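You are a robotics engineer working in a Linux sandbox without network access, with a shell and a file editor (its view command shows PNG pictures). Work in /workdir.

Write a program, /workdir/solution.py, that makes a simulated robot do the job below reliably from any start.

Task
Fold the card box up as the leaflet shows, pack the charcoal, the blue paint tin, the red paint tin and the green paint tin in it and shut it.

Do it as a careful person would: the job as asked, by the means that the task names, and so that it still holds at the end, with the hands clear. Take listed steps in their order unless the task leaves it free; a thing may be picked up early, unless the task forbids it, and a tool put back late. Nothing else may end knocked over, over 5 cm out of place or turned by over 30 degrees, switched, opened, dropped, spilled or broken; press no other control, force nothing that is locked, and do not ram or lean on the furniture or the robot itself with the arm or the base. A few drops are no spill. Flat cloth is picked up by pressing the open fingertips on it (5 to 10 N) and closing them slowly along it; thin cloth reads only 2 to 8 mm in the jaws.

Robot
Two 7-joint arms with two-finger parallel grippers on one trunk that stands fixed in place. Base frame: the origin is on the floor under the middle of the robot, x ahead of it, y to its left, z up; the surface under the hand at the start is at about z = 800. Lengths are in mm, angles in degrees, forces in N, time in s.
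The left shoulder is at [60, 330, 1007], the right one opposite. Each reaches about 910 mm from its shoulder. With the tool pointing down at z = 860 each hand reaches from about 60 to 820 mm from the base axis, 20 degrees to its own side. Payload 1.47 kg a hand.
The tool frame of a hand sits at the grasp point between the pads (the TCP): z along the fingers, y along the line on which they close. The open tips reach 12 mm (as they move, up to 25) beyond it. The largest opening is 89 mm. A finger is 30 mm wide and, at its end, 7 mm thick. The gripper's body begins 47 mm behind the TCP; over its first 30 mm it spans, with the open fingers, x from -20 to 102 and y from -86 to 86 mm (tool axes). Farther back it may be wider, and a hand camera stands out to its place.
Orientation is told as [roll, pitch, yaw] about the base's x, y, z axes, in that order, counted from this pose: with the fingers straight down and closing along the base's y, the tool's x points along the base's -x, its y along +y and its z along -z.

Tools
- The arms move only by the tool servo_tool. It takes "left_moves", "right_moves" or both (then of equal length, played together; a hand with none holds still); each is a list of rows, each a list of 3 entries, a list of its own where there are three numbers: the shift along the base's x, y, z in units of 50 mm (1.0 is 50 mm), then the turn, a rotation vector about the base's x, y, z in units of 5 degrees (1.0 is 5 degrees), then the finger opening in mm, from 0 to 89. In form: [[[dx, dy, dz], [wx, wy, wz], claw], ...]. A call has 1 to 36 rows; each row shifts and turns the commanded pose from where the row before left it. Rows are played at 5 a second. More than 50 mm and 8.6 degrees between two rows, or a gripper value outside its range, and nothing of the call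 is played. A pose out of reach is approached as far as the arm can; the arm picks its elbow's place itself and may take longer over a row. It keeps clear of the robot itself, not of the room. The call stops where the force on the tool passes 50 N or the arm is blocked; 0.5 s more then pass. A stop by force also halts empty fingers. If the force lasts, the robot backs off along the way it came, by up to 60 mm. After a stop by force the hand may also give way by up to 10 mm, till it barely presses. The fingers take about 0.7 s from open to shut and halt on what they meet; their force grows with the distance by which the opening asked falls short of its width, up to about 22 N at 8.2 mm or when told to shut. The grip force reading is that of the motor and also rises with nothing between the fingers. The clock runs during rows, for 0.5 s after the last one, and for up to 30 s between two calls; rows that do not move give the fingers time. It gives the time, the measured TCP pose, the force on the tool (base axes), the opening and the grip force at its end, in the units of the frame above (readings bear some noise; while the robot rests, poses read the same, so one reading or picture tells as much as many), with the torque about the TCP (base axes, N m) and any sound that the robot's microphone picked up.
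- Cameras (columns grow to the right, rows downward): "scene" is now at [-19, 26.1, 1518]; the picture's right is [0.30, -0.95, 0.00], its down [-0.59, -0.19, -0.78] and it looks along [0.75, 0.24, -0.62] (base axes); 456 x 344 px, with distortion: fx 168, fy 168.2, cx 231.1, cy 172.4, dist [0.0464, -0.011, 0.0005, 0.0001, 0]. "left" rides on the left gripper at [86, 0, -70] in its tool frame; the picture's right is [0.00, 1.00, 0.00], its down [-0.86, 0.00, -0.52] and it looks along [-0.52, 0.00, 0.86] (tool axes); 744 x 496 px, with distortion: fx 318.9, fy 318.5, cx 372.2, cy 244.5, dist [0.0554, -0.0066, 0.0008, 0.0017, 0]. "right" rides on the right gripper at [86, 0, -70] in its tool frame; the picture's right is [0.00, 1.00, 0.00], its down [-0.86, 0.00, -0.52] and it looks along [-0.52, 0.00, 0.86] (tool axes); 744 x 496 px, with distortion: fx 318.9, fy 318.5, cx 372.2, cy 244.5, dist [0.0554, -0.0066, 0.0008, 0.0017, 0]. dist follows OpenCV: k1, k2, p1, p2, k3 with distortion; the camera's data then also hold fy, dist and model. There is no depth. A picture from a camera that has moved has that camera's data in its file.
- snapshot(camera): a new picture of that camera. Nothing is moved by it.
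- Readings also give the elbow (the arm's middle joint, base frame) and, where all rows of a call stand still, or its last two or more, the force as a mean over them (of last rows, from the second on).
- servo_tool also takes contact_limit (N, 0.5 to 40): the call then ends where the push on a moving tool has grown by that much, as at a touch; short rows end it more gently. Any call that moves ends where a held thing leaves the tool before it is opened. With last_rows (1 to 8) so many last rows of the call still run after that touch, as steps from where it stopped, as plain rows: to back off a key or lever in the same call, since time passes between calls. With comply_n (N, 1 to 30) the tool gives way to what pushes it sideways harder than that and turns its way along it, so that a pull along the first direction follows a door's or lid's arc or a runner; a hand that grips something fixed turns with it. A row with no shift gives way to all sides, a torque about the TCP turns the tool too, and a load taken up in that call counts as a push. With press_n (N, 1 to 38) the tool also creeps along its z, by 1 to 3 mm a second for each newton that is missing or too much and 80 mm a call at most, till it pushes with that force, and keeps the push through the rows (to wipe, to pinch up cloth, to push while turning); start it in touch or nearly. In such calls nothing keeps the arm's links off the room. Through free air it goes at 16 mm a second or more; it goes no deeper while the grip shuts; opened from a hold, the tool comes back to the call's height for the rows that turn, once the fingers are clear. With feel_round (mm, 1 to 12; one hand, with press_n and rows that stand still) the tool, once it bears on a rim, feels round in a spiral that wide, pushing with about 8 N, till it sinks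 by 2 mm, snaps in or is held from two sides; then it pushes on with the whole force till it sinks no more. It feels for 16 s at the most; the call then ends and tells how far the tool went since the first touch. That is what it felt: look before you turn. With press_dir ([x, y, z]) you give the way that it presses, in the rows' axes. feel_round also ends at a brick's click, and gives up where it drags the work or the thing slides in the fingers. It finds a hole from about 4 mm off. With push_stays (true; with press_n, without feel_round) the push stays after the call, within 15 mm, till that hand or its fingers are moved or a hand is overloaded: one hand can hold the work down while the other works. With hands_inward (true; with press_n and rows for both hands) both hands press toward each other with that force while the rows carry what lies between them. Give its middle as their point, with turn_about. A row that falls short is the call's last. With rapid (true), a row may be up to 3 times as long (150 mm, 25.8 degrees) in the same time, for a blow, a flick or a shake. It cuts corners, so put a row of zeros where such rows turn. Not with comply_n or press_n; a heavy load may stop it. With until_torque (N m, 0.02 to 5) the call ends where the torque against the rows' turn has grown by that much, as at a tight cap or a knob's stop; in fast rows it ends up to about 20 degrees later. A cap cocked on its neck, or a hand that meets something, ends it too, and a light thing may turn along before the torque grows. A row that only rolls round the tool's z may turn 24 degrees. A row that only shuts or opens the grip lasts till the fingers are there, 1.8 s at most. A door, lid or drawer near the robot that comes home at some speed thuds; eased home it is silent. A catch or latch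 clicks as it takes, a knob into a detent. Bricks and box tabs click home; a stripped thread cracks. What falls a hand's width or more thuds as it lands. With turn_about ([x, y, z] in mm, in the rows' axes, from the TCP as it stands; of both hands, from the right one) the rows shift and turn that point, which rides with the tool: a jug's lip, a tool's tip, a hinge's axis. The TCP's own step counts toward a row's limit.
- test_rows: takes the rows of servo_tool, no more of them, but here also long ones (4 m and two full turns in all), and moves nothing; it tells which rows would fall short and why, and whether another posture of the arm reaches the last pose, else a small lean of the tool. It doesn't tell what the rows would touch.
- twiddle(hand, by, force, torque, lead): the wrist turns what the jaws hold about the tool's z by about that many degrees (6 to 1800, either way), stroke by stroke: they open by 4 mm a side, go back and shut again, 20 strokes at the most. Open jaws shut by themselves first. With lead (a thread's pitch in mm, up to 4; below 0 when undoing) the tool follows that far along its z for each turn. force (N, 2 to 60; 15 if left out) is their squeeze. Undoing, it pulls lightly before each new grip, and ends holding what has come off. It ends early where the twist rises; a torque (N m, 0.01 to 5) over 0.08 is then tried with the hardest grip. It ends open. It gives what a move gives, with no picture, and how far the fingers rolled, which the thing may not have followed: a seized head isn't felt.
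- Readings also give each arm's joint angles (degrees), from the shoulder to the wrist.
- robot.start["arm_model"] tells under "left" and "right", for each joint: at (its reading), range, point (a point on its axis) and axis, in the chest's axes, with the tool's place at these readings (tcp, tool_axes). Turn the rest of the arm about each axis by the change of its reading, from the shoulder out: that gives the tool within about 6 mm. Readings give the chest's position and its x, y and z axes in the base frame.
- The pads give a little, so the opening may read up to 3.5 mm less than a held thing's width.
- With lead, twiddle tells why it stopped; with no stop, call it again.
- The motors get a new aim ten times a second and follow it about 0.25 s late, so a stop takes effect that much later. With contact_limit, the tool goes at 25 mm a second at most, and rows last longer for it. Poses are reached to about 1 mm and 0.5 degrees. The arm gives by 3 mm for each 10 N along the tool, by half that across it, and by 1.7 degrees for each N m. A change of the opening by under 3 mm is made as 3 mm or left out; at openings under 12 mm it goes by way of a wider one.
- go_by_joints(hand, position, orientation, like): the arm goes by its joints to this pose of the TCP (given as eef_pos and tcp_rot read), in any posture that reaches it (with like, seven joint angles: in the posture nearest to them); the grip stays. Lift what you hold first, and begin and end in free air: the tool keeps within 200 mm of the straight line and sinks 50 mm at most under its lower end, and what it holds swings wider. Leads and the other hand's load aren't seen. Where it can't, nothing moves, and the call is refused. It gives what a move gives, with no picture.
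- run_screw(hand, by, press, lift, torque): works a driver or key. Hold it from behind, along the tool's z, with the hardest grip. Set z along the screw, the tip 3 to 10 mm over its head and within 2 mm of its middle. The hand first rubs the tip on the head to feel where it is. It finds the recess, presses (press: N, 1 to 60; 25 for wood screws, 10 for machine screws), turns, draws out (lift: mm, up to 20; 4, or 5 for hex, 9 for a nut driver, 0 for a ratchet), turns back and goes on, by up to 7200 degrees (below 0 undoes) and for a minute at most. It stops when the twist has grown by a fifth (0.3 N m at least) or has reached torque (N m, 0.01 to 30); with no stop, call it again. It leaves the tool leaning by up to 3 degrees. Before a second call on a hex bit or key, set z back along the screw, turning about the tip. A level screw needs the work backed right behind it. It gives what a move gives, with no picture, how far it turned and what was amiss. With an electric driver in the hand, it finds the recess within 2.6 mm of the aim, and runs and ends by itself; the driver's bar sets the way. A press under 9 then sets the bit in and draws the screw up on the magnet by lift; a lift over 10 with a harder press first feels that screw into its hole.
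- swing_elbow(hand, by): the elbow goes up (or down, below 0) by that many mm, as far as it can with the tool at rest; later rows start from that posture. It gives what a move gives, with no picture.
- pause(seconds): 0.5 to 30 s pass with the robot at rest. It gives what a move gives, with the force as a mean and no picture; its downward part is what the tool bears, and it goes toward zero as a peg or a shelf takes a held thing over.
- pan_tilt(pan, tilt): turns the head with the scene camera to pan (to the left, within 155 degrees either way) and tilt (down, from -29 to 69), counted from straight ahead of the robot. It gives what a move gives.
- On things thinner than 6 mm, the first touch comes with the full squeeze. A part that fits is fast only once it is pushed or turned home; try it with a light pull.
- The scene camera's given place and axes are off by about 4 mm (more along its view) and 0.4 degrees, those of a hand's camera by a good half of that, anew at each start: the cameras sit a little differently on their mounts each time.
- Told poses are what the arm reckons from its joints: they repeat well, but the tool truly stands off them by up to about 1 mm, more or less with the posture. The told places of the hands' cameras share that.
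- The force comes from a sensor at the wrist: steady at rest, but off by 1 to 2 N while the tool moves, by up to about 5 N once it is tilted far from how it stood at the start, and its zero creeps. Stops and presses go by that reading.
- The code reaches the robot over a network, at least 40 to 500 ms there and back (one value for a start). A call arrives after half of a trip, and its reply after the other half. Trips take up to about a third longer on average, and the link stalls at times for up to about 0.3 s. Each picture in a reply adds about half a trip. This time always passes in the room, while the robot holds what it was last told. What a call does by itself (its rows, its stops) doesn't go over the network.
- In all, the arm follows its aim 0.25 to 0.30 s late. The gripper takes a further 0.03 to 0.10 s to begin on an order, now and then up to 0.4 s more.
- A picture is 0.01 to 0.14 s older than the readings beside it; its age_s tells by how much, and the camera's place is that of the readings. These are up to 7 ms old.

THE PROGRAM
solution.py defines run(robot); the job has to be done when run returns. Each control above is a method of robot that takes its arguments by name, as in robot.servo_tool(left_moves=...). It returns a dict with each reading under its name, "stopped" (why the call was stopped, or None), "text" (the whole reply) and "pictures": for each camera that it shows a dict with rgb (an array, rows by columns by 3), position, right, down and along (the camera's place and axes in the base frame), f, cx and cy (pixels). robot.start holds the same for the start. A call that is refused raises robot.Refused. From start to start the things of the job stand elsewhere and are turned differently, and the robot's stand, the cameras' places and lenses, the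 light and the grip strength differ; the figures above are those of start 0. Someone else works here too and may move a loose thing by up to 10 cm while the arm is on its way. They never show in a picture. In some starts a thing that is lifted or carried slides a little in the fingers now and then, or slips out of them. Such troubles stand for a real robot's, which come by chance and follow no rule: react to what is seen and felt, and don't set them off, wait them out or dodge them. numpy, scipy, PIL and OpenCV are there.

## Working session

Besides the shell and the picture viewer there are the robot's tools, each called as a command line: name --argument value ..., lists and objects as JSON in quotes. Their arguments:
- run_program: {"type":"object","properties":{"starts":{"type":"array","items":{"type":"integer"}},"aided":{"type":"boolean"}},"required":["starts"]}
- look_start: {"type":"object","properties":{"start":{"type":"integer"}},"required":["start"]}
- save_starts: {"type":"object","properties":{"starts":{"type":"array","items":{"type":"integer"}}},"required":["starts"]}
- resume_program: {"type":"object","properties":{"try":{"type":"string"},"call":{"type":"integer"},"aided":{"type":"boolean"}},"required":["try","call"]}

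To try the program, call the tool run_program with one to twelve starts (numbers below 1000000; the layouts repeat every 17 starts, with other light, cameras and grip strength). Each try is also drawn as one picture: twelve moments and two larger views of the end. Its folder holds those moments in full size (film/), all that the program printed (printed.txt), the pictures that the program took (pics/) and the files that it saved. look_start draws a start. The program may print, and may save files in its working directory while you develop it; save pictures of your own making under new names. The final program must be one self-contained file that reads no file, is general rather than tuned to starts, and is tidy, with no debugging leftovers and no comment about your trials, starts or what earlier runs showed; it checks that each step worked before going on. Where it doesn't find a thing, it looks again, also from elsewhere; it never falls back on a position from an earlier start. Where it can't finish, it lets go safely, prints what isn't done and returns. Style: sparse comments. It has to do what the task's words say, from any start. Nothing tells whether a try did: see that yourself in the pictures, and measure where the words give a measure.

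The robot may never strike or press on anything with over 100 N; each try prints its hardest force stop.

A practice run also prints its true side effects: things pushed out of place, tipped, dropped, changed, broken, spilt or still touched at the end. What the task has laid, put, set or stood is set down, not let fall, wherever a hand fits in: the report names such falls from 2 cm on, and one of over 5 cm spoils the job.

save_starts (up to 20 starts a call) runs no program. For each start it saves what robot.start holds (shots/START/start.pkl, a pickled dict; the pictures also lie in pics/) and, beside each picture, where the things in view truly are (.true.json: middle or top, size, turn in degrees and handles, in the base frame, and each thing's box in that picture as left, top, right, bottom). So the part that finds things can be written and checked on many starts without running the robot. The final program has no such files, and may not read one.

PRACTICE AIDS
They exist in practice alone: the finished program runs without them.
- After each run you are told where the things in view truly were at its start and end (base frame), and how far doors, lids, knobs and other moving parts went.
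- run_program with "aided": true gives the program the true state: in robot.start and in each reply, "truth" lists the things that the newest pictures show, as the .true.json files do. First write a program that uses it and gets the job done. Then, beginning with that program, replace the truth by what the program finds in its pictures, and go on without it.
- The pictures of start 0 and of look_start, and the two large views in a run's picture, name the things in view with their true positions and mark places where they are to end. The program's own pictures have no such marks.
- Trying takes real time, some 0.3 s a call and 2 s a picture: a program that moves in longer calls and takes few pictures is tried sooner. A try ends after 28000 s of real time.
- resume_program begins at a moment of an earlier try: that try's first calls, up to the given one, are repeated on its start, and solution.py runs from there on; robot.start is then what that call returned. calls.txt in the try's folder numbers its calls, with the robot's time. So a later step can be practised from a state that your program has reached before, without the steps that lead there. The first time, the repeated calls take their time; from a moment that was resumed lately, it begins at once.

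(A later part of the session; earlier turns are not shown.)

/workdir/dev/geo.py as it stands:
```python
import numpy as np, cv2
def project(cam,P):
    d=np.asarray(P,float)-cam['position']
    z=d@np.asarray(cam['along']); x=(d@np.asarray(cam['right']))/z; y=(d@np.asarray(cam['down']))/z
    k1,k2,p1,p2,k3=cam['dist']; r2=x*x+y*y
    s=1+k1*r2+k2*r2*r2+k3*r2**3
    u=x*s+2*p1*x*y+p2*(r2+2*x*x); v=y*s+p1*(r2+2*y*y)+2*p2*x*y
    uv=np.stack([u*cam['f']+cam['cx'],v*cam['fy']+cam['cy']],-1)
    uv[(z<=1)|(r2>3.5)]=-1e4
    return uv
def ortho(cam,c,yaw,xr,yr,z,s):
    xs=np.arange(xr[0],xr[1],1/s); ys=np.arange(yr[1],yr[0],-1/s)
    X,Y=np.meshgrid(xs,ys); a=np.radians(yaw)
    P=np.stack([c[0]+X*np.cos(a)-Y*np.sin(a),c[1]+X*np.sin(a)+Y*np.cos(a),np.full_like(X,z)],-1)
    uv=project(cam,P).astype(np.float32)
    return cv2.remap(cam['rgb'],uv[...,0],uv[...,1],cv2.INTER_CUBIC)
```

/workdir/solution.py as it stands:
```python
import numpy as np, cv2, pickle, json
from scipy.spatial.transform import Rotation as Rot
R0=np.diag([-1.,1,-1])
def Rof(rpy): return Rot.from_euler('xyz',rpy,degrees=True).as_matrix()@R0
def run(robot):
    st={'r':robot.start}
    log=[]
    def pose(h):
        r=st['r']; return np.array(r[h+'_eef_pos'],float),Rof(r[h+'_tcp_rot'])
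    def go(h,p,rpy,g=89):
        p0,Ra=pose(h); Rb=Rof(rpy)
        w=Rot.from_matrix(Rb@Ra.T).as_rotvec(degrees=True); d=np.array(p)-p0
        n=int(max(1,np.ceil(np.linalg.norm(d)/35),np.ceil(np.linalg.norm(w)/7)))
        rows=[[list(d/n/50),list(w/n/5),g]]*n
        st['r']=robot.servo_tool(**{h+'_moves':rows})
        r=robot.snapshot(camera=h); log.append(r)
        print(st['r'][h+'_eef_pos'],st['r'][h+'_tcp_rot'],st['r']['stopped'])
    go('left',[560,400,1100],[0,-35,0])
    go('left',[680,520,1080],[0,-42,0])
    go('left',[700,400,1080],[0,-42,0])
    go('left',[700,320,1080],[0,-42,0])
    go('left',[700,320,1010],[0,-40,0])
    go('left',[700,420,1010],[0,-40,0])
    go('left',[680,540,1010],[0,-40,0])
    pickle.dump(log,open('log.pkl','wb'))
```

View /workdir/dev/b.png

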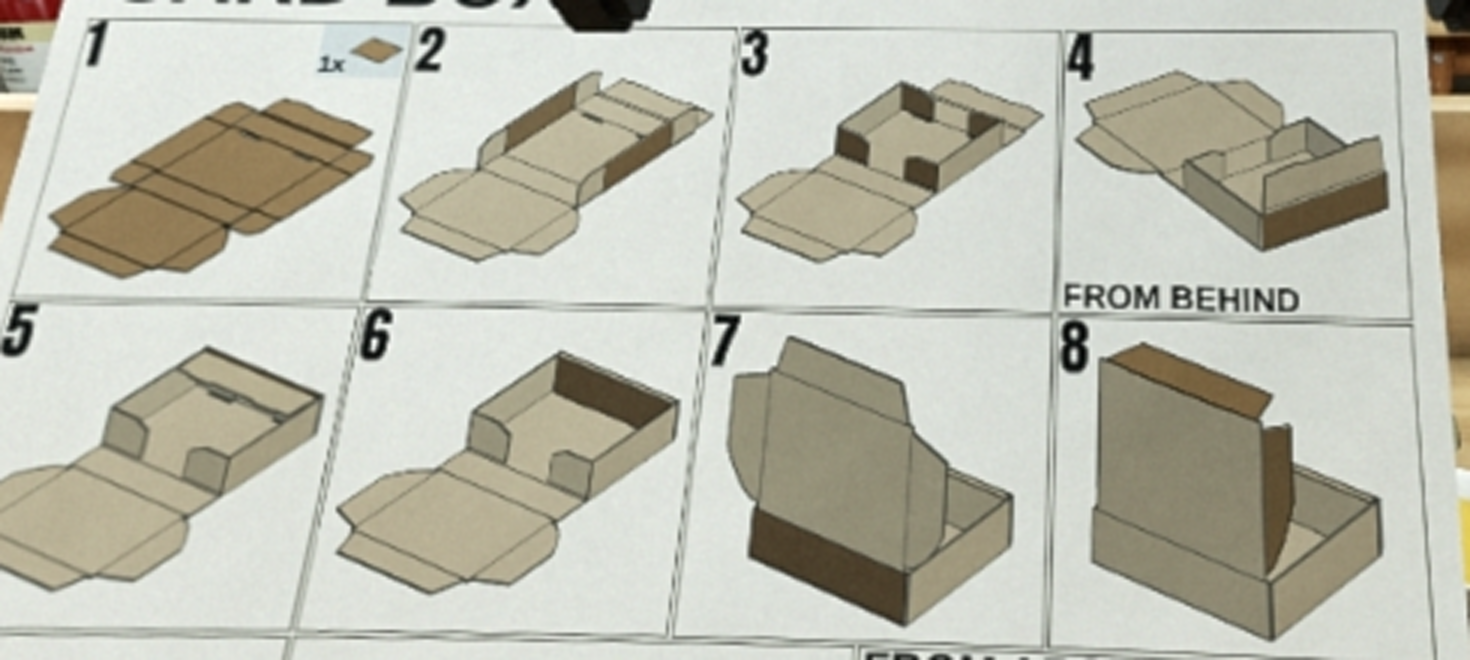

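View /workdir/dev/a.png

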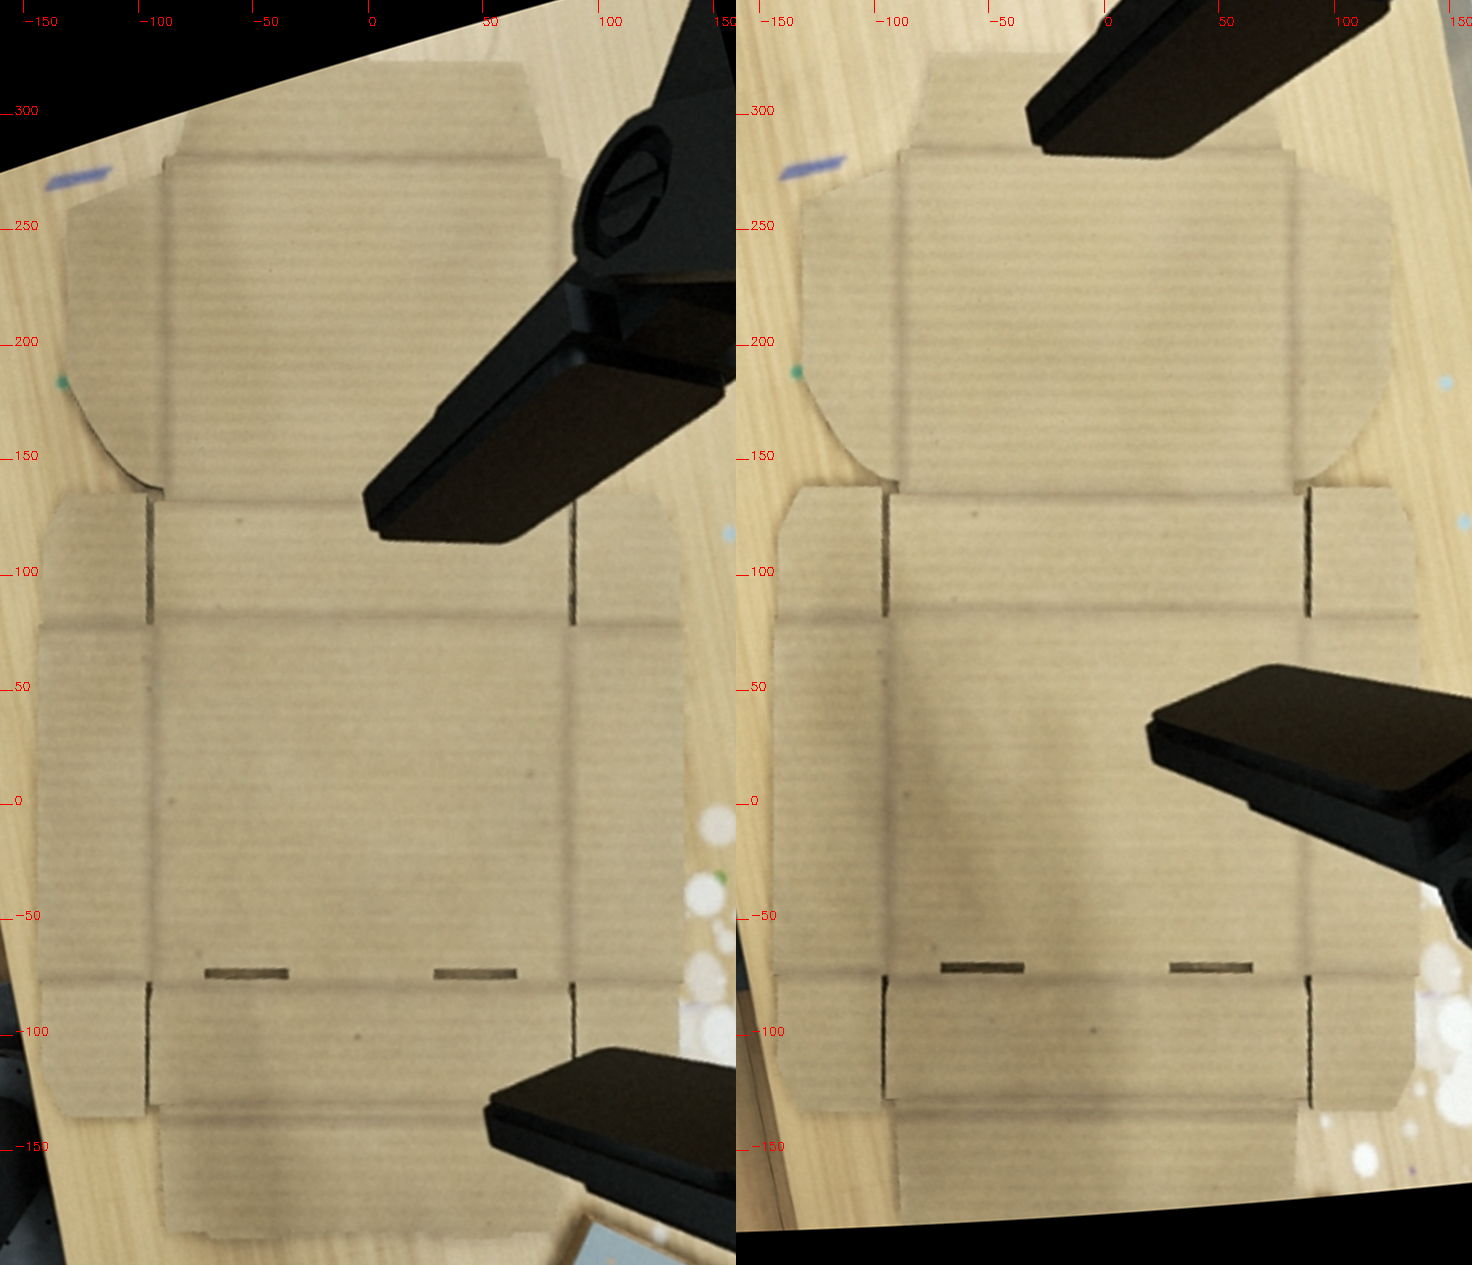

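```bash
cd /workdir; pip list 2>/dev/null | head -30; python3 -c "
import json,pickle
for s in range(17):
    th={}
    for c in ['scene','left','right']:
        for t in json.load(open(f'shots/{s}/pics/000_{c}.true.json'))['things']:
            th.setdefault(t['name'],t)
    d=pickle.load(open(f'shots/{s}/start.pkl','rb'))
    print(s,[(n,t['centre']) for n,t in th.items() if 'card' not in n and 'tin' not in n and 'charc' not in n and 'board' not in n],d['left_joint angles'],d['right_joint angles'])
"
cat > dev/lib0.py <<'EOF'
import numpy as np, cv2, pickle, json
from scipy.spatial.transform import Rotation as Rot
np.set_printoptions(precision=1,suppress=True,linewidth=200)
R0=np.diag([-1.,1,-1])
def Rof(rpy): return Rot.from_euler('xyz',rpy,degrees=True).as_matrix()@R0
def rot(axis,deg):
    a=np.array(axis,float); return Rot.from_rotvec(a/np.linalg.norm(a)*np.radians(deg)).as_matrix()
X,Y,Z=np.eye(3)
class Bot:
    def __init__(s,robot):
        s.robot=robot; s.r=robot.start; s.g={h:s.r[h+'_grip_width'] for h in('left','right')}
        s.g={h:min(89,max(0,v)) for h,v in s.g.items()}
        s.log=[]; s.th={}; s.note(s.r)
    def note(s,r):
        s.r=r
        for t in r.get('truth',[]): s.th[t['name']]=t
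        s.now={t['name']:t for t in r.get('truth',[])}
        return r
    def pose(s,h): return np.array(s.r[h+'_eef_pos'],float),Rof(s.r[h+'_tcp_rot'])
    def F(s,h): return np.array(s.r[h+'_ft_force'])
    def rows(s,h,way,step=35,turn=7):
        p0,Ra=s.pose(h); rows=[]
        for p,R,g in way:
            R=Ra if R is None else R; p=p0 if p is None else np.array(p,float)
            g=s.g[h] if g is None else g; s.g[h]=g
            w=Rot.from_matrix(R@Ra.T).as_rotvec(degrees=True); d=p-p0
            n=int(max(1,np.ceil(np.linalg.norm(d)/step),np.ceil(np.linalg.norm(w)/turn)))
            rows+=[[list(d/n/50),list(w/n/5),float(g)]]*n
            p0,Ra=p,R
        return rows
    def path(s,h,way,step=35,turn=7,**kw):
        rows=s.rows(h,way,step,turn)
        for i in range(0,len(rows),36):
            r=s.note(s.robot.servo_tool(**{h+'_moves':rows[i:i+36]},**kw))
            if r['stopped']: break
        return r
    def go(s,h,p,R=None,g=None,**kw): return s.path(h,[(p,R,g)],**kw)
    def by(s,h,d,g=None,**kw): return s.go(h,s.pose(h)[0]+np.array(d,float),None,g,**kw)
    def snap(s,c):
        r=s.note(s.robot.snapshot(camera=c)); s.log.append(r); return r['pictures'][c]
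    def pause(s,t): return s.note(s.robot.pause(seconds=t))
    def say(s,tag,h):
        r=s.r; print(f"{r['time_s']:6.1f}",tag,h[0],np.array(r[h+'_eef_pos']),np.array(r[h+'_tcp_rot']),'F',s.F(h),'g',r[h+'_grip_width'],(r['stopped'] or '')[:60],s.angles())
    def angles(s):
        ab=lambda n:''.join(w[0] for w in n.split()[2:])+('*' if n.endswith('wing') else '')
        b=s.now.get('card box')
        return ' '.join(f"{ab(n)}={t['now']:.0f}" for n,t in s.now.items() if 'now' in t and abs(t['now'])>0.4)+(f" box {b['centre']} {b['yaw']} t{b['tilt']}" if b else '')
    def save(s): pickle.dump(s.log,open('log.pkl','wb'))
EOF
cat > dev/e1.py <<'EOF'
def run(robot):
    b=Bot(robot)
    # right hand stands still, pointing down; left camera looks at it level
    b.go('right',[480,-100,1000],Rof([0,0,0]))
    b.say('r','right'); print(b.r['text'])
    Rl=rot(X,-59)@rot(Z,-90)@R0
    Rl=rot(Z,-90)@rot(Y,-59)@R0
    b.path('left',[([420,200,1100],rot(Z,-45)@R0,89),([480,80,960],Rl,89)])
    b.say('l','left'); print(b.r['text'])
    b.snap('left')
    b.go('right',None,Rof([0,0,90])); b.say('r','right'); b.snap('left')
    for g in (60,30,0):
        b.go('right',None,None,g); b.say('r','right'); b.snap('left')
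    b.go('right',None,Rof([0,0,180])); b.say('r','right'); b.snap('left')
    b.go('right',None,Rof([0,0,270])); b.say('r','right'); b.snap('left')
    b.by('left',[0,120,50]); b.snap('left')
    b.go('right',None,Rof([0,0,180])); b.say('r','right'); b.snap('left')
    b.go('right',None,Rof([0,0,90]),89); b.say('r','right'); b.snap('left')
    b.save()
EOF
cat dev/lib0.py dev/e1.py > solution.py
```

```text
0 [('tube tray', [410.0, -500.0, 815.0]), ('paint tube', [506.0, -543.0, 812.0])] [52.1, -31.9, -28.6, 125.1, -14.7, 83.7, -151.1] [-75.4, -20.8, 40.7, 121.3, 13.9, 75.2, 139.8]
1 [] [39.6, -17.9, -4.0, 113.2, -1.2, 84.6, -144.1] [78.5, -35.4, -46.2, 124.4, -25.0, 82.6, -138.4]
2 [] [-102.2, -66.1, 52.9, 106.6, 53.1, 114.5, 134.6] [27.2, 3.7, 3.5, 96.8, -0.2, 79.6, -149.2]
3 [] [61.8, -25.6, -22.5, 110.7, -9.6, 93.1, -139.0] [58.0, -26.2, -20.4, 118.3, -8.9, 86.5, -140.1]
4 [] [46.8, -13.4, -7.8, 113.2, -1.8, 80.1, -140.4] [74.1, -41.3, -41.8, 124.2, -26.1, 89.1, -139.4]
5 [] [65.9, -27.0, -25.8, 115.3, -11.3, 89.4, -137.2] [78.9, -33.2, -44.2, 116.8, -22.5, 88.5, -139.6]
6 [] [42.6, -6.3, -0.2, 108.7, 0.0, 77.6, -137.6] [-58.6, -43.5, 30.8, 117.3, 21.0, 101.2, 149.2]
7 [('rinsing jar', [620.0, -320.0, 850.0])] [55.2, -24.6, -18.0, 116.0, -7.5, 87.5, -140.9] [81.7, -29.5, -47.1, 117.5, -21.3, 84.0, -139.2]
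8 [('rinsing jar', [720.0, -320.0, 850.0]), ('tube tray', [460.0, -500.0, 815.0])] [53.8, -21.8, -16.3, 111.8, -6.0, 89.2, -141.3] [82.7, -23.1, -49.5, 118.5, -17.7, 77.5, -140.4]
9 [] [51.3, -17.5, -13.4, 105.5, -4.0, 91.6, -141.6] [76.9, -39.0, -41.1, 115.7, -24.5, 95.2, -139.6]
10 [('tube tray', [560.0, -650.0, 815.0])] [43.8, -15.4, 3.9, 103.9, 1.1, 91.4, -132.4] [-63.0, -40.2, 44.1, 121.9, 26.7, 89.4, 153.3]
11 [] [38.1, -15.0, -1.1, 115.9, -0.3, 79.1, -142.8] [86.1, -41.6, -47.0, 107.7, -29.7, 101.9, -139.3]
12 [] [55.4, -25.7, -18.6, 118.1, -7.9, 86.5, -140.9] [55.8, -19.3, -17.4, 107.3, -5.7, 91.2, -140.6]
13 [('rinsing jar', [770.0, -320.0, 850.0]), ('tube tray', [510.0, -500.0, 815.0])] [62.1, -25.9, -22.8, 112.3, -9.8, 91.7, -139.0] [82.8, -16.9, -48.9, 112.6, -13.0, 79.0, -142.4]
14 [] [81.7, -22.7, -47.7, 115.0, -16.8, 81.1, -141.1] [64.8, -29.1, -24.8, 112.2, -11.8, 94.6, -138.2]
15 [] [39.1, -15.7, -13.9, 114.5, -3.7, 80.7, -153.6] [80.0, -32.3, -46.1, 119.7, -22.8, 84.3, -138.9]
16 [] [48.4, -32.1, -29.5, 120.5, -15.3, 88.3, -156.7] [42.0, -12.5, -3.5, 107.6, -0.8, 84.9, -141.3]
```

run_program --starts '[5]' --aided true

```text
start 5: the program crashed; ended at 6 s after 3 calls; force stops 0; side effects: none; picture: runs/005_start5/film.png
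truly, at the start (base frame, mm): card box middle [488.0, 195.0, 801.0], turned -1.0 degrees; charcoal middle [533.0, -293.0, 819.0], turned -12.0 degrees; card box inside top [488.0, 197.0, 803.0], turned -1.0 degrees; blue paint tin middle [551.0, -91.0, 819.0], turned -25.0 degrees; red paint tin middle [602.0, -169.0, 819.0], turned -10.0 degrees; green paint tin middle [519.0, -211.0, 819.0], turned 5.0 degrees; card box left side middle [371.0, 198.0, 801.0], turned to 0.0 degrees (shut 90.0, open 0.0); card box left front ear middle [368.0, 90.0, 801.0], turned to -0.0 degrees (shut 90.0, open 0.0); goods board middle [559.0, -197.0, 804.0], turned -15.0 degrees; card box front wall middle [485.0, 88.0, 801.0], turned to -0.0 degrees (shut 90.0, open 0.0); card box wall top middle [485.0, 59.0, 801.0], turned to -0.0 degrees (shut 90.0, open 0.0); card box left back ear middle [374.0, 305.0, 801.0], turned to 0.0 degrees (shut 90.0, open 0.0); card box inner wall middle [484.0, 31.0, 801.0], turned to -0.0 degrees (shut 90.0, open 0.0); card box back wall middle [491.0, 302.0, 801.0], turned to -0.0 degrees (shut 90.0, open 0.0); card box right side middle [605.0, 192.0, 801.0], turned to 0.0 degrees (shut 90.0, open 0.0); card box right front ear middle [602.0, 85.0, 801.0], turned to -0.0 degrees (shut 90.0, open 0.0)
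truly, at the end (base frame, mm): card box middle [488.0, 195.0, 801.0], turned -1.0 degrees; charcoal middle [533.0, -293.0, 819.0], turned -12.0 degrees; card box inside top [488.0, 197.0, 803.0], turned -1.0 degrees; blue paint tin middle [551.0, -91.0, 819.0], turned -25.0 degrees; red paint tin middle [602.0, -169.0, 819.0], turned -10.0 degrees; green paint tin middle [519.0, -211.0, 819.0], turned 5.0 degrees; card box front wall middle [485.0, 88.0, 801.0], turned to -0.0 degrees (shut 90.0, open 0.0); card box wall top middle [485.0, 59.0, 801.0], turned to -0.0 degrees (shut 90.0, open 0.0); goods board middle [559.0, -197.0, 804.0], turned -15.0 degrees; card box left front ear middle [368.0, 90.0, 801.0], turned to -0.0 degrees (shut 90.0, open 0.0); card box inner wall middle [484.0, 31.0, 801.0], turned to -0.0 degrees (shut 90.0, open 0.0); card box left side middle [371.0, 198.0, 801.0], turned to 0.0 degrees (shut 90.0, open 0.0); card box right front ear middle [602.0, 85.0, 801.0], turned to -0.0 degrees (shut 90.0, open 0.0); card box right side middle [605.0, 192.0, 801.0], turned to 0.0 degrees (shut 90.0, open 0.0); card box back wall middle [491.0, 302.0, 801.0], turned to -0.0 degrees (shut 90.0, open 0.0); card box left back ear middle [374.0, 305.0, 801.0], turned to 0.0 degrees (shut 90.0, open 0.0)
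truly, parts that move: card box left side turns from 90 (shut) to 0 (open) degrees: 0 at the start, 0 to 0 on the way, 0 at the end; card box left front ear turns from 90 (shut) to 0 (open) degrees: -0 at the start, -0 to -0 on the way, -0 at the end; card box front wall turns from 90 (shut) to 0 (open) degrees: -0 at the start, -0 to -0 on the way, -0 at the end; card box wall top turns from 90 (shut) to 0 (open) degrees: -0 at the start, -0 to -0 on the way, -0 at the end; card box left back ear turns from 90 (shut) to 0 (open) degrees: 0 at the start, 0 to 0 on the way, 0 at the end; card box inner wall turns from 90 (shut) to 0 (open) degrees: -0 at the start, -0 to -0 on the way, -0 at the end; card box back wall turns from 90 (shut) to 0 (open) degrees: -0 at the start, -0 to -0 on the way, -0 at the end; card box right side turns from 90 (shut) to 0 (open) degrees: 0 at the start, 0 to 0 on the way, 0 at the end
 422.0, 1290.2]
right_eef_pos: [480.6, -100.6, 1000.0]
right_tcp_rot: [-0.1, 0.0, 0.0]
right_ft_force: [-0.3, 0.2, -0.3]
right_torque: [-0.01, -0.05, -0.01]
right_grip_width: 88.7
right_gripper_force: 0.2
right_joint angles: [90.7, 1.6, -62.7, 110.6, 1.4, 68.8, -152.5]
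right_elbow: [105.9, -297.0, 1299.1]
right joints allow a turn about the tool's z of: [360.0, -20.0]
chest position: [0.1, 0.0, 1007.0]
chest axes: [[1.0, 0.0001, 0.0], [-0.0001, 1.0, 0.0], [0.0, 0.0, 1.0]]
head pan, tilt: [0.6, 52.4]
   5.5 l l [ 455.8  127.6 1016.5] [ -7.3 -35.  -67.6] F [-0.7 -0.2 -0.7] g 88.7   box [488.0, 195.0, 801.0] -1.0 t0
time_s: 5.5
left_eef_pos: [455.8, 127.6, 1016.5]
left_tcp_rot: [-7.3, -35.0, -67.6]
left_ft_force: [-0.7, -0.2, -0.7]
left_torque: [-0.03, -0.1, 0.07]
left_grip_width: 88.7
left_gripper_force: 0.0
left_joint angles: [130.8, -115.7, -47.1, 129.4, -80.5, 103.0, -175.2]
left_elbow: [272.0, 516.9, 911.9]
left hand out of reach, approached as far as the arm can: row 14 (row 14: joint 2, 7 at its end (1 is at the shoulder); short by 8.0 mm and 3.0 degrees)
right_eef_pos: [480.4, -100.3, 1000.0]
right_tcp_rot: [0.0, 0.0, 0.0]
right_ft_force: [-0.1, -0.3, 0.0]
right_torque: [0.05, -0.01, -0.01]
right_grip_width: 88.7
right_gripper_force: 0.2
right_joint angles: [90.7, 1.4, -62.6, 110.7, 1.3, 68.6, -152.4]
right_elbow: [106.2, -298.1, 1299.0]
left joints allow a turn about the tool's z of: [0.0, -360.0]
chest position: [0.1, -0.1, 1007.0]
chest axes: [[1.0, -0.0001, 0.0], [0.0001, 1.0, 0.0], [0.0, 0.0, 1.0]]
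head pan, tilt: [0.6, 52.4]
Traceback (most recent call last):
  File "solution.py", line 59, in run
    b.go('right',None,Rof([0,0,90])); b.say('r','right'); b.snap('left')
    ~~~~^^^^^^^^^^^^^^^^^^^^^^^^^^^^
  File "solution.py", line 37, in go
    def go(s,h,p,R=None,g=None,**kw): return s.path(h,[(p,R,g)],**kw)
                                             ~~~~~~^^^^^^^^^^^^^^^^^^
  File "solution.py", line 32, in path
    rows=s.rows(h,way,step,turn)
  File "solution.py", line 22, in rows
    p0,Ra=s.pose(h); rows=[]
          ~~~~~~^^^
  File "solution.py", line 19, in pose
    def pose(s,h): return np.array(s.r[h+'_eef_pos'],float),Rof(s.r[h+'_tcp_rot'])
                                   ~~~^^^^^^^^^^^^^^
KeyError: 'right_eef_pos'
```

```bash
cd /workdir; cat > dev/kin.py <<'EOF'
class Arm:
    def __init__(s,model,chest):
        s.at=np.array(model['at'],float); s.range=np.array(model['range'],float)
        s.point=np.array(model['point'],float)+chest; s.axis=np.array(model['axis'],float)
        s.axis/=np.linalg.norm(s.axis,axis=1)[:,None]
        s.tcp=np.array(model['tcp'],float)+chest; s.tool=np.array(model['tool_axes'],float).T
        u,_,v=np.linalg.svd(s.tool); s.tool=u@v
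        s.K=np.array([np.cross(np.eye(3),a) for a in s.axis]); s.K2=s.K@s.K
    def fk(s,q):
        a=np.radians(np.asarray(q)-s.at)
        Rs=np.eye(3)+np.sin(a)[:,None,None]*s.K+(1-np.cos(a))[:,None,None]*s.K2
        R=np.eye(3); t=np.zeros(3); pts=[]; axs=[]
        for i in range(7):
            pts.append(R@s.point[i]+t); axs.append(R@s.axis[i])
            t=t+R@(s.point[i]-Rs[i]@s.point[i]); R=R@Rs[i]
        return R@s.tcp+t,R@s.tool,np.array(pts),np.array(axs)
    def ik(s,p,R,q,iters=40,up=True):
        q=np.array(q,float); lo,hi=s.range.T
        for it in range(iters):
            p0,Rc,pts,axs=s.fk(q)
            e=np.r_[(p-p0)/300,Rot.from_matrix(R@Rc.T).as_rotvec()]
            J=np.vstack([np.cross(axs,p0-pts).T/300,axs.T])
            Ji=J.T@np.linalg.inv(J@J.T+1e-3*np.eye(6))
            dq=Ji@e
            if up and it<iters-6:
                gz=np.cross(axs,pts[3]-pts)[:,2]/300; gz[3:]=0
                gl=-np.sign(q-(lo+hi)/2)*np.clip(1-np.minimum(q-lo,hi-q)/30,0,1)
                dq+=(np.eye(7)-Ji@J)@(0.15*gz+0.3*gl)
            elif np.linalg.norm(e)<1e-3: break
            dq*=min(1,0.3/max(1e-9,np.abs(dq).max()))
            q=np.clip(q+np.degrees(dq),lo,hi)
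        p0,Rc,pts,axs=s.fk(q)
        return q,np.linalg.norm(p-p0)+300*Rot.from_matrix(R@Rc.T).magnitude(),pts
EOF
python3 - <<'EOF'
exec(open('dev/lib0.py').read()); exec(open('dev/kin.py').read())
d=pickle.load(open('shots/5/start.pkl','rb'))
A={h:Arm(d['arm_model'][h],np.array(d['chest position'])) for h in('left','right')}
for h in A:
    print(h,A[h].range.tolist())
    p,R,pts,axs=A[h].fk(np.zeros(7)); print(p,R,pts,axs,sep='\n')
p,R,pts,axs=A['left'].fk([130.8, -115.7, -47.1, 129.4, -80.5, 103.0, -175.2]); print(p,Rot.from_matrix(R@R0).as_euler('xyz',degrees=True),pts[3])
q=A['right'].at
for yaw in (0,-45,-90): 
    q,e,pts=A['right'].ik(np.array([480,-100,1000]),Rof([0,0,yaw]),q); print(q,e,pts[3])
for t in (30,60,90):
    q,e,pts=A['right'].ik(np.array([480,20,950]),rot(X,t)@Rof([0,0,-90]),q); print(q,e,pts[3])
EOF
```

```text
left [[-175.0, 175.0], [-116.0, 118.0], [-175.0, 175.0], [-3.0, 181.0], [-175.0, 175.0], [-95.0, 178.0], [-175.0, 175.0]]
[ -40.8  329.9 1889.4]
[[-1.  0. -0.]
 [-0. -1. -0.]
 [-0. -0.  1.]]
[[  60.1  329.9 1007. ]
 [  60.1  329.9 1007. ]
 [  60.1  329.9 1300. ]
 [ 112.6  329.9 1300. ]
 [  35.1  329.9 1642.5]
 [  35.1  329.9 1642.5]
 [ -40.9  329.9 1739.6]]
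[[ 0.  0. -1.]
 [-0.  1.  0.]
 [ 0. -0. -1.]
 [-0.  1. -0.]
 [ 0. -0. -1.]
 [-0.  1. -0.]
 [ 0.  0. -1.]]
right [[-175.0, 175.0], [-116.0, 118.0], [-175.0, 175.0], [-3.0, 181.0], [-175.0, 175.0], [-95.0, 178.0], [-175.0, 175.0]]
[ -40.8 -330.2 1889.3]
[[-1.  0.  0.]
 [-0. -1. -0.]
 [ 0. -0.  1.]]
[[  60.1 -330.1 1007. ]
 [  60.1 -330.1 1007. ]
 [  60.1 -330.1 1300. ]
 [ 112.6 -330.1 1300. ]
 [  35.1 -330.1 1642.5]
 [  35.1 -330.1 1642.5]
 [ -40.8 -330.1 1739.5]]
[[ 0.  0.  1.]
 [-0.  1.  0.]
 [-0.  0.  1.]
 [-0.  1.  0.]
 [ 0.  0.  1.]
 [-0.  1.  0.]
 [ 0. -0.  1.]]
[ 456.2  127.6 1016.9] [ -7.3 -35.1 -67.5] [271.9 516.4 912.1]
[  91.5    1.3  -63.3  110.8    1.2   68.6 -152.2] 0.09318897972654969 [ 106.2 -298.7 1299.4]
[  92.3    1.4  -64.1  110.8    1.3   68.6 -107.3] 0.018093567172364614 [ 106.1 -298.3 1299.4]
[ 93.2   1.4 -65.  110.7   1.4  68.6 -62.3] 0.018407331939854464 [ 106.  -298.1 1299.3]
[ 82.1  10.  -52.4 118.1  46.5  48.9 -88.2] 0.030148311582202027 [ 112.6 -254.2 1290. ]
[  66.4   10.1  -44.9  126.2   85.6   59.5 -125. ] 0.029048512165666014 [ 129.3 -264.3 1288.9]
[  43.5   22.3  -30.3  129.   108.6   91.3 -146.9] 0.05073570392621585 [ 189.5 -243.9 1260.8]
```

```bash
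cd /workdir; python3 - <<'EOF'
s=open('dev/lib0.py').read()
s=s.replace("""        s.r=r
        for t""","""        s.r={**s.r,**r}
        for t""")
open('dev/lib0.py','w').write(s)
EOF
cat > dev/e1.py <<'EOF'
def run(robot):
    b=Bot(robot)
    Rr=rot(X,90)@Rof([0,0,-90])
    b.go('left',[450,250,1100],Rof([0,0,90]))
    b.go('right',[480,-100,1000],Rof([0,0,-90]))
    b.go('right',[480,40,930],Rr)
    b.say('r','right')
    Rl=rot(X,-31)@Rof([0,0,90])
    b.go('left',[480,110,1040],Rl)
    b.say('l','left'); print(b.r['text'])
    def shot():
        b.say('r','right'); b.snap('left'); b.log[-1]=dict(b.r)
    shot()
    for g in (60,30,0):
        b.go('right',None,None,g); shot()
    b.go('right',None,Rr@rot(Z,90)); shot()
    b.go('right',None,None,89); shot()
    b.go('left',[480,20,1080],Rl); shot()
    b.go('right',None,Rr); shot()
    print(b.r['text'])
    # how near may the hands come
    for tgt in ([0,0,-150],):
        r=robot.test_rows(left_moves=[[[0,0,-0.1],[0,0,0],89]]*30); print(r)
    b.save()
EOF
cat dev/lib0.py dev/e1.py > solution.py
```

```text
(no output)
```

run_program --starts '[5]'

```text
start 5: the program ran to its end; ended at 27 s after 20 calls; force stops 0; side effects: none; picture: runs/006_start5/film.png
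truly, at the start (base frame, mm): card box middle [488.0, 195.0, 801.0], turned -1.0 degrees; charcoal middle [533.0, -293.0, 819.0], turned -12.0 degrees; card box inside top [488.0, 197.0, 803.0], turned -1.0 degrees; blue paint tin middle [551.0, -91.0, 819.0], turned -25.0 degrees; red paint tin middle [602.0, -169.0, 819.0], turned -10.0 degrees; green paint tin middle [519.0, -211.0, 819.0], turned 5.0 degrees; card box left side middle [371.0, 198.0, 801.0], turned to 0.0 degrees (shut 90.0, open 0.0); card box left front ear middle [368.0, 90.0, 801.0], turned to -0.0 degrees (shut 90.0, open 0.0); goods board middle [559.0, -197.0, 804.0], turned -15.0 degrees; card box front wall middle [485.0, 88.0, 801.0], turned to -0.0 degrees (shut 90.0, open 0.0); card box wall top middle [485.0, 59.0, 801.0], turned to -0.0 degrees (shut 90.0, open 0.0); card box left back ear middle [374.0, 305.0, 801.0], turned to 0.0 degrees (shut 90.0, open 0.0); card box inner wall middle [484.0, 31.0, 801.0], turned to -0.0 degrees (shut 90.0, open 0.0); card box back wall middle [491.0, 302.0, 801.0], turned to -0.0 degrees (shut 90.0, open 0.0); card box right side middle [605.0, 192.0, 801.0], turned to 0.0 degrees (shut 90.0, open 0.0); card box right front ear middle [602.0, 85.0, 801.0], turned to -0.0 degrees (shut 90.0, open 0.0)
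truly, at the end (base frame, mm): card box middle [488.0, 195.0, 801.0], turned -1.0 degrees; charcoal middle [533.0, -293.0, 819.0], turned -12.0 degrees; card box inside top [488.0, 197.0, 803.0], turned -1.0 degrees; blue paint tin middle [551.0, -91.0, 819.0], turned -25.0 degrees; red paint tin middle [602.0, -169.0, 819.0], turned -10.0 degrees; green paint tin middle [519.0, -211.0, 819.0], turned 5.0 degrees; card box inner wall middle [484.0, 31.0, 801.0], turned to -0.0 degrees (shut 90.0, open 0.0); card box wall top middle [485.0, 59.0, 801.0], turned to -0.0 degrees (shut 90.0, open 0.0); card box front wall middle [485.0, 88.0, 801.0], turned to -0.0 degrees (shut 90.0, open 0.0); card box left front ear middle [368.0, 90.0, 801.0], turned to -0.0 degrees (shut 90.0, open 0.0); card box right front ear middle [602.0, 85.0, 801.0], turned to -0.0 degrees (shut 90.0, open 0.0); card box left side middle [371.0, 198.0, 801.0], turned to 0.0 degrees (shut 90.0, open 0.0); card box right side middle [605.0, 192.0, 801.0], turned to 0.0 degrees (shut 90.0, open 0.0); goods board middle [559.0, -197.0, 804.0], turned -15.0 degrees; card box back wall middle [491.0, 302.0, 801.0], turned to -0.0 degrees (shut 90.0, open 0.0); card box left back ear middle [374.0, 305.0, 801.0], turned to 0.0 degrees (shut 90.0, open 0.0)
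truly, parts that move: card box left side turns from 90 (shut) to 0 (open) degrees: 0 at the start, 0 to 0 on the way, 0 at the end; card box left front ear turns from 90 (shut) to 0 (open) degrees: -0 at the start, -0 to -0 on the way, -0 at the end; card box front wall turns from 90 (shut) to 0 (open) degrees: -0 at the start, -0 to -0 on the way, -0 at the end; card box wall top turns from 90 (shut) to 0 (open) degrees: -0 at the start, -0 to -0 on the way, -0 at the end; card box left back ear turns from 90 (shut) to 0 (open) degrees: 0 at the start, 0 to 0 on the way, 0 at the end; card box inner wall turns from 90 (shut) to 0 (open) degrees: -0 at the start, -0 to -0 on the way, -0 at the end; card box back wall turns from 90 (shut) to 0 (open) degrees: -0 at the start, -0 to -0 on the way, -0 at the end; card box right side turns from 90 (shut) to 0 (open) degrees: 0 at the start, 0 to 0 on the way, 0 at the end
   9.8 r r [479.7  40.2 930.5] [147.2  89.8  57.1] F [-0.2 -0.3  0.3] g 88.7  
  11.5 l l [ 480.7  109.9 1040. ] [ 0.2 30.3 90.3] F [-0.5  0.2 -0.5] g 88.7  
time_s: 11.5
left_eef_pos: [480.7, 109.9, 1040.0]
left_tcp_rot: [0.2, 30.3, 90.3]
left_ft_force: [-0.5, 0.2, -0.5]
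left_torque: [-0.06, -0.06, 0.04]
left_grip_width: 88.7
left_gripper_force: 0.1
left_joint angles: [49.0, -9.8, -31.5, 120.0, 27.2, 61.6, -84.0]
left_elbow: [77.2, 352.1, 1303.1]
right_eef_pos: [479.3, 40.2, 930.2]
right_tcp_rot: [169.1, 90.0, 79.0]
right_ft_force: [-0.2, -0.5, 0.0]
right_torque: [0.0, 0.0, -0.03]
right_grip_width: 88.7
right_gripper_force: 0.1
right_joint angles: [54.8, 29.3, -39.9, 127.9, 115.4, 96.1, -146.8]
right_elbow: [189.9, -204.1, 1242.9]
left joints allow a turn about the tool's z of: [150.0, -260.0]
chest position: [0.1, -0.1, 1007.0]
chest axes: [[1.0, 0.0, 0.0], [0.0, 1.0, 0.0], [0.0, 0.0, 1.0]]
head pan, tilt: [0.6, 52.4]
  11.5 r r [479.3  40.2 930.2] [169.1  90.   79. ] F [-0.2 -0.5  0. ] g 88.7  
  13.0 r r [479.4  40.1 930.1] [171.5  90.   81.4] F [-0.4 -0.2  0.4] g 60.0  
  14.5 r r [479.4  40.1 930.1] [171.6  90.   81.5] F [-0.2 -0.3  0.2] g 30.0  
  15.8 r r [479.4  40.1 930.1] [171.4  90.   81.3] F [-0.1 -0.4  0. ] g 0.0  
  19.3 r r [479.4  39.8 930.3] [-90.1   0.  179.9] F [-0.4 -0.1  0.2] g 0.0  
  21.2 r r [479.6  39.8 930.3] [-90.    0.1 179.9] F [-0.3  0.   0. ] g 88.7  
  22.7 r r [479.5  39.8 930.4] [-90.    0.1 179.9] F [-0.5  0.2 -0.1] g 88.7  
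  26.3 r r [479.   40.2 930.2] [ 18.3  89.9 -71.8] F [-0.4  0.  -0.1] g 88.7  
taken
{'stopped': None, 'text': 'every row is in reach', 'every row is in reach': '', 'pictures': {}}
```

```bash
cd /workdir; python3 - <<'EOF'
exec(open('dev/lib0.py').read()); exec(open('dev/geo.py').read())
log=pickle.load(open('runs/006_start5/log.pkl','rb'))
out=[]
for k,(u,sc,zr) in zip([0,1,3,4,7,6],[(1,3,(-120,40))]*3+[(0,3,(-120,40))]+[(1,1.6,(-260,40)),(0,1.6,(-260,40))]):
    r=log[k]; cam=r['pictures']['left']; p=np.array(r['right_eef_pos']); R=Rof(r['right_tcp_rot'])
    W=480
    a=(np.arange(W)-W/2)/sc; z=zr[0]+np.arange(480)/sc
    Aa,Zz=np.meshgrid(a,z)
    P=p+Aa[...,None]*R[:,u]+Zz[...,None]*R[:,2]
    uv=project(cam,P).astype(np.float32)
    im=cv2.remap(cam['rgb'],uv[...,0],uv[...,1],cv2.INTER_CUBIC)[:,:,::-1].copy()
    im=(255*(im/255.)**0.55).astype(np.uint8)
    stp=20 if sc>2 else 40
    for x in range(-160,161,stp):
        X_=int(x*sc+W/2); cv2.line(im,(X_,470),(X_,480),(0,0,255),1); cv2.putText(im,str(x),(X_-10,465),0,0.35,(0,0,255))
    for y in range(-240,41,stp):
        Y_=int((y-zr[0])*sc); cv2.line(im,(0,Y_),(10,Y_),(0,0,255),1); cv2.putText(im,str(y),(12,Y_+3),0,0.35,(0,0,255))
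    out.append(im)
    print(k,R.T@(cam['position']-p))
cv2.imwrite('dev/a.png',np.vstack([np.hstack(out[:3]),np.hstack(out[3:])]))
EOF
```

```text
0 [213.1   1.8  31.1]
1 [213.6   1.6  31.5]
3 [213.6   1.6  31.5]
4 [   1.6 -213.3   32.2]
7 [254.5   0.4 -57.9]
6 [   0.1 -254.5  -58. ]
```

View /workdir/dev/a.png

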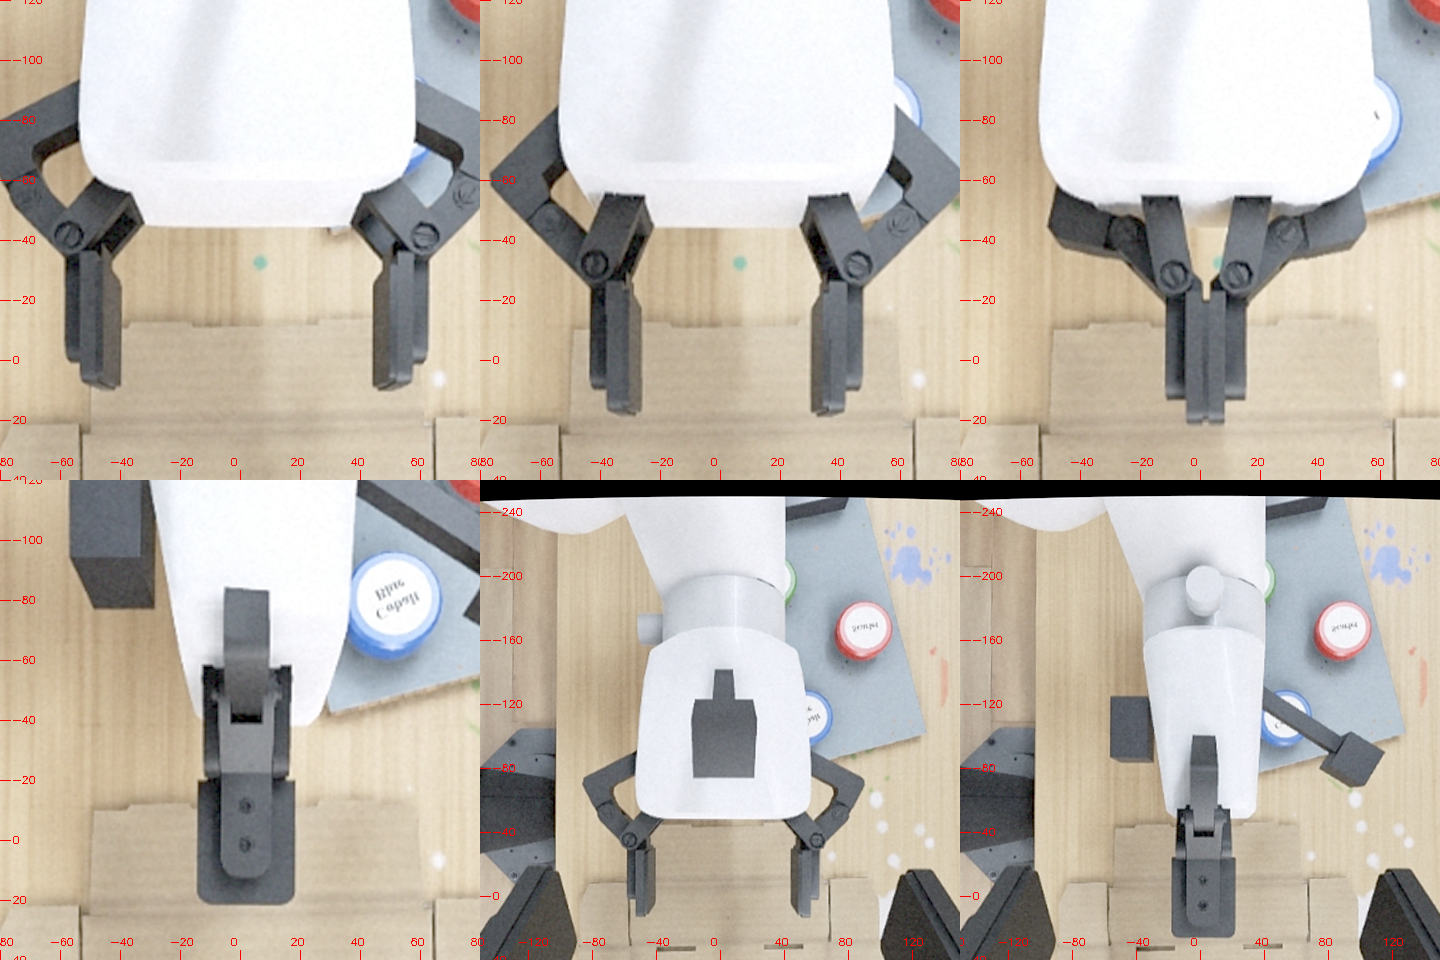

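```bash
cd /workdir; cat >> dev/lib0.py <<'EOF'
def tip(g): return 12+np.sqrt(55**2-(35.465-(88.9-g)/2)**2)-42.04
def boxframe(b):
    t=b.th['card box']; c=np.array([*t['centre'][:2],800.]); Rb=rot(Z,t['yaw'])
    return (lambda x,y,z:c+Rb@np.array([x,y,z],float)),Rb
EOF
cat > dev/e2.py <<'EOF'
def run(robot):
    b=Bot(robot)
    B,Rb=boxframe(b)
    Rr=Rb@rot(X,30)@Rof([0,0,-270])
    Rl=Rb@Rof([0,0,270])
    at=lambda p,R,g=0:p-R[:,2]*tip(g)
    b.path('left',[([450,280,1100],Rof([0,0,140]),0),(at(B(150,20,100),Rl),Rl,0)])
    b.path('right',[([450,-100,1050],Rof([0,0,-140]),0),(at(B(-20,-30,100),Rr),Rr,0),(at(B(-20,-30,20),Rr),Rr,0)])
    b.say('r','right'); b.say('l','left')
    b.by('right',[0,0,-25],contact_limit=8); b.say('touch','right')
    b.pause(1); b.say('p','right')
    b.by('right',[0,0,-3]); b.say('deeper','right')
    b.pause(2); b.say('p','right')
    b.go('left',at(B(153,20,12),Rl)); b.say('l','left')
    b.by('left',[0,0,-20],contact_limit=2,step=2); b.say('touch','left'); print(b.r['text'])
    b.by('left',[0,0,0]); b.say('0','left')
    b.by('left',[0,0,0.5]); b.say('.5','left')
    b.by('left',[0,0,0.5]); b.say('.5','left')
    b.snap('left')
    b.by('left',Rb@[-10,0,0],contact_limit=4,step=1); b.say('edge','left'); b.say('r','right')
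    p0=b.pose('left')[0]
    for th in (3,6,10,15,20,25,30,40):
        a=np.radians(th)
        b.go('left',p0+Rb@[-51*(1-np.cos(a))-0.7,0,51*np.sin(a)],step=2); b.say(f'th{th}','left')
    b.snap('left'); b.snap('right')
    b.by('left',Rb@[30,0,0]); b.say('off','left')
    b.pause(5); b.say('5s','left')
    b.save()
EOF
cat dev/lib0.py dev/e2.py > solution.py
```

```text
(no output)
```

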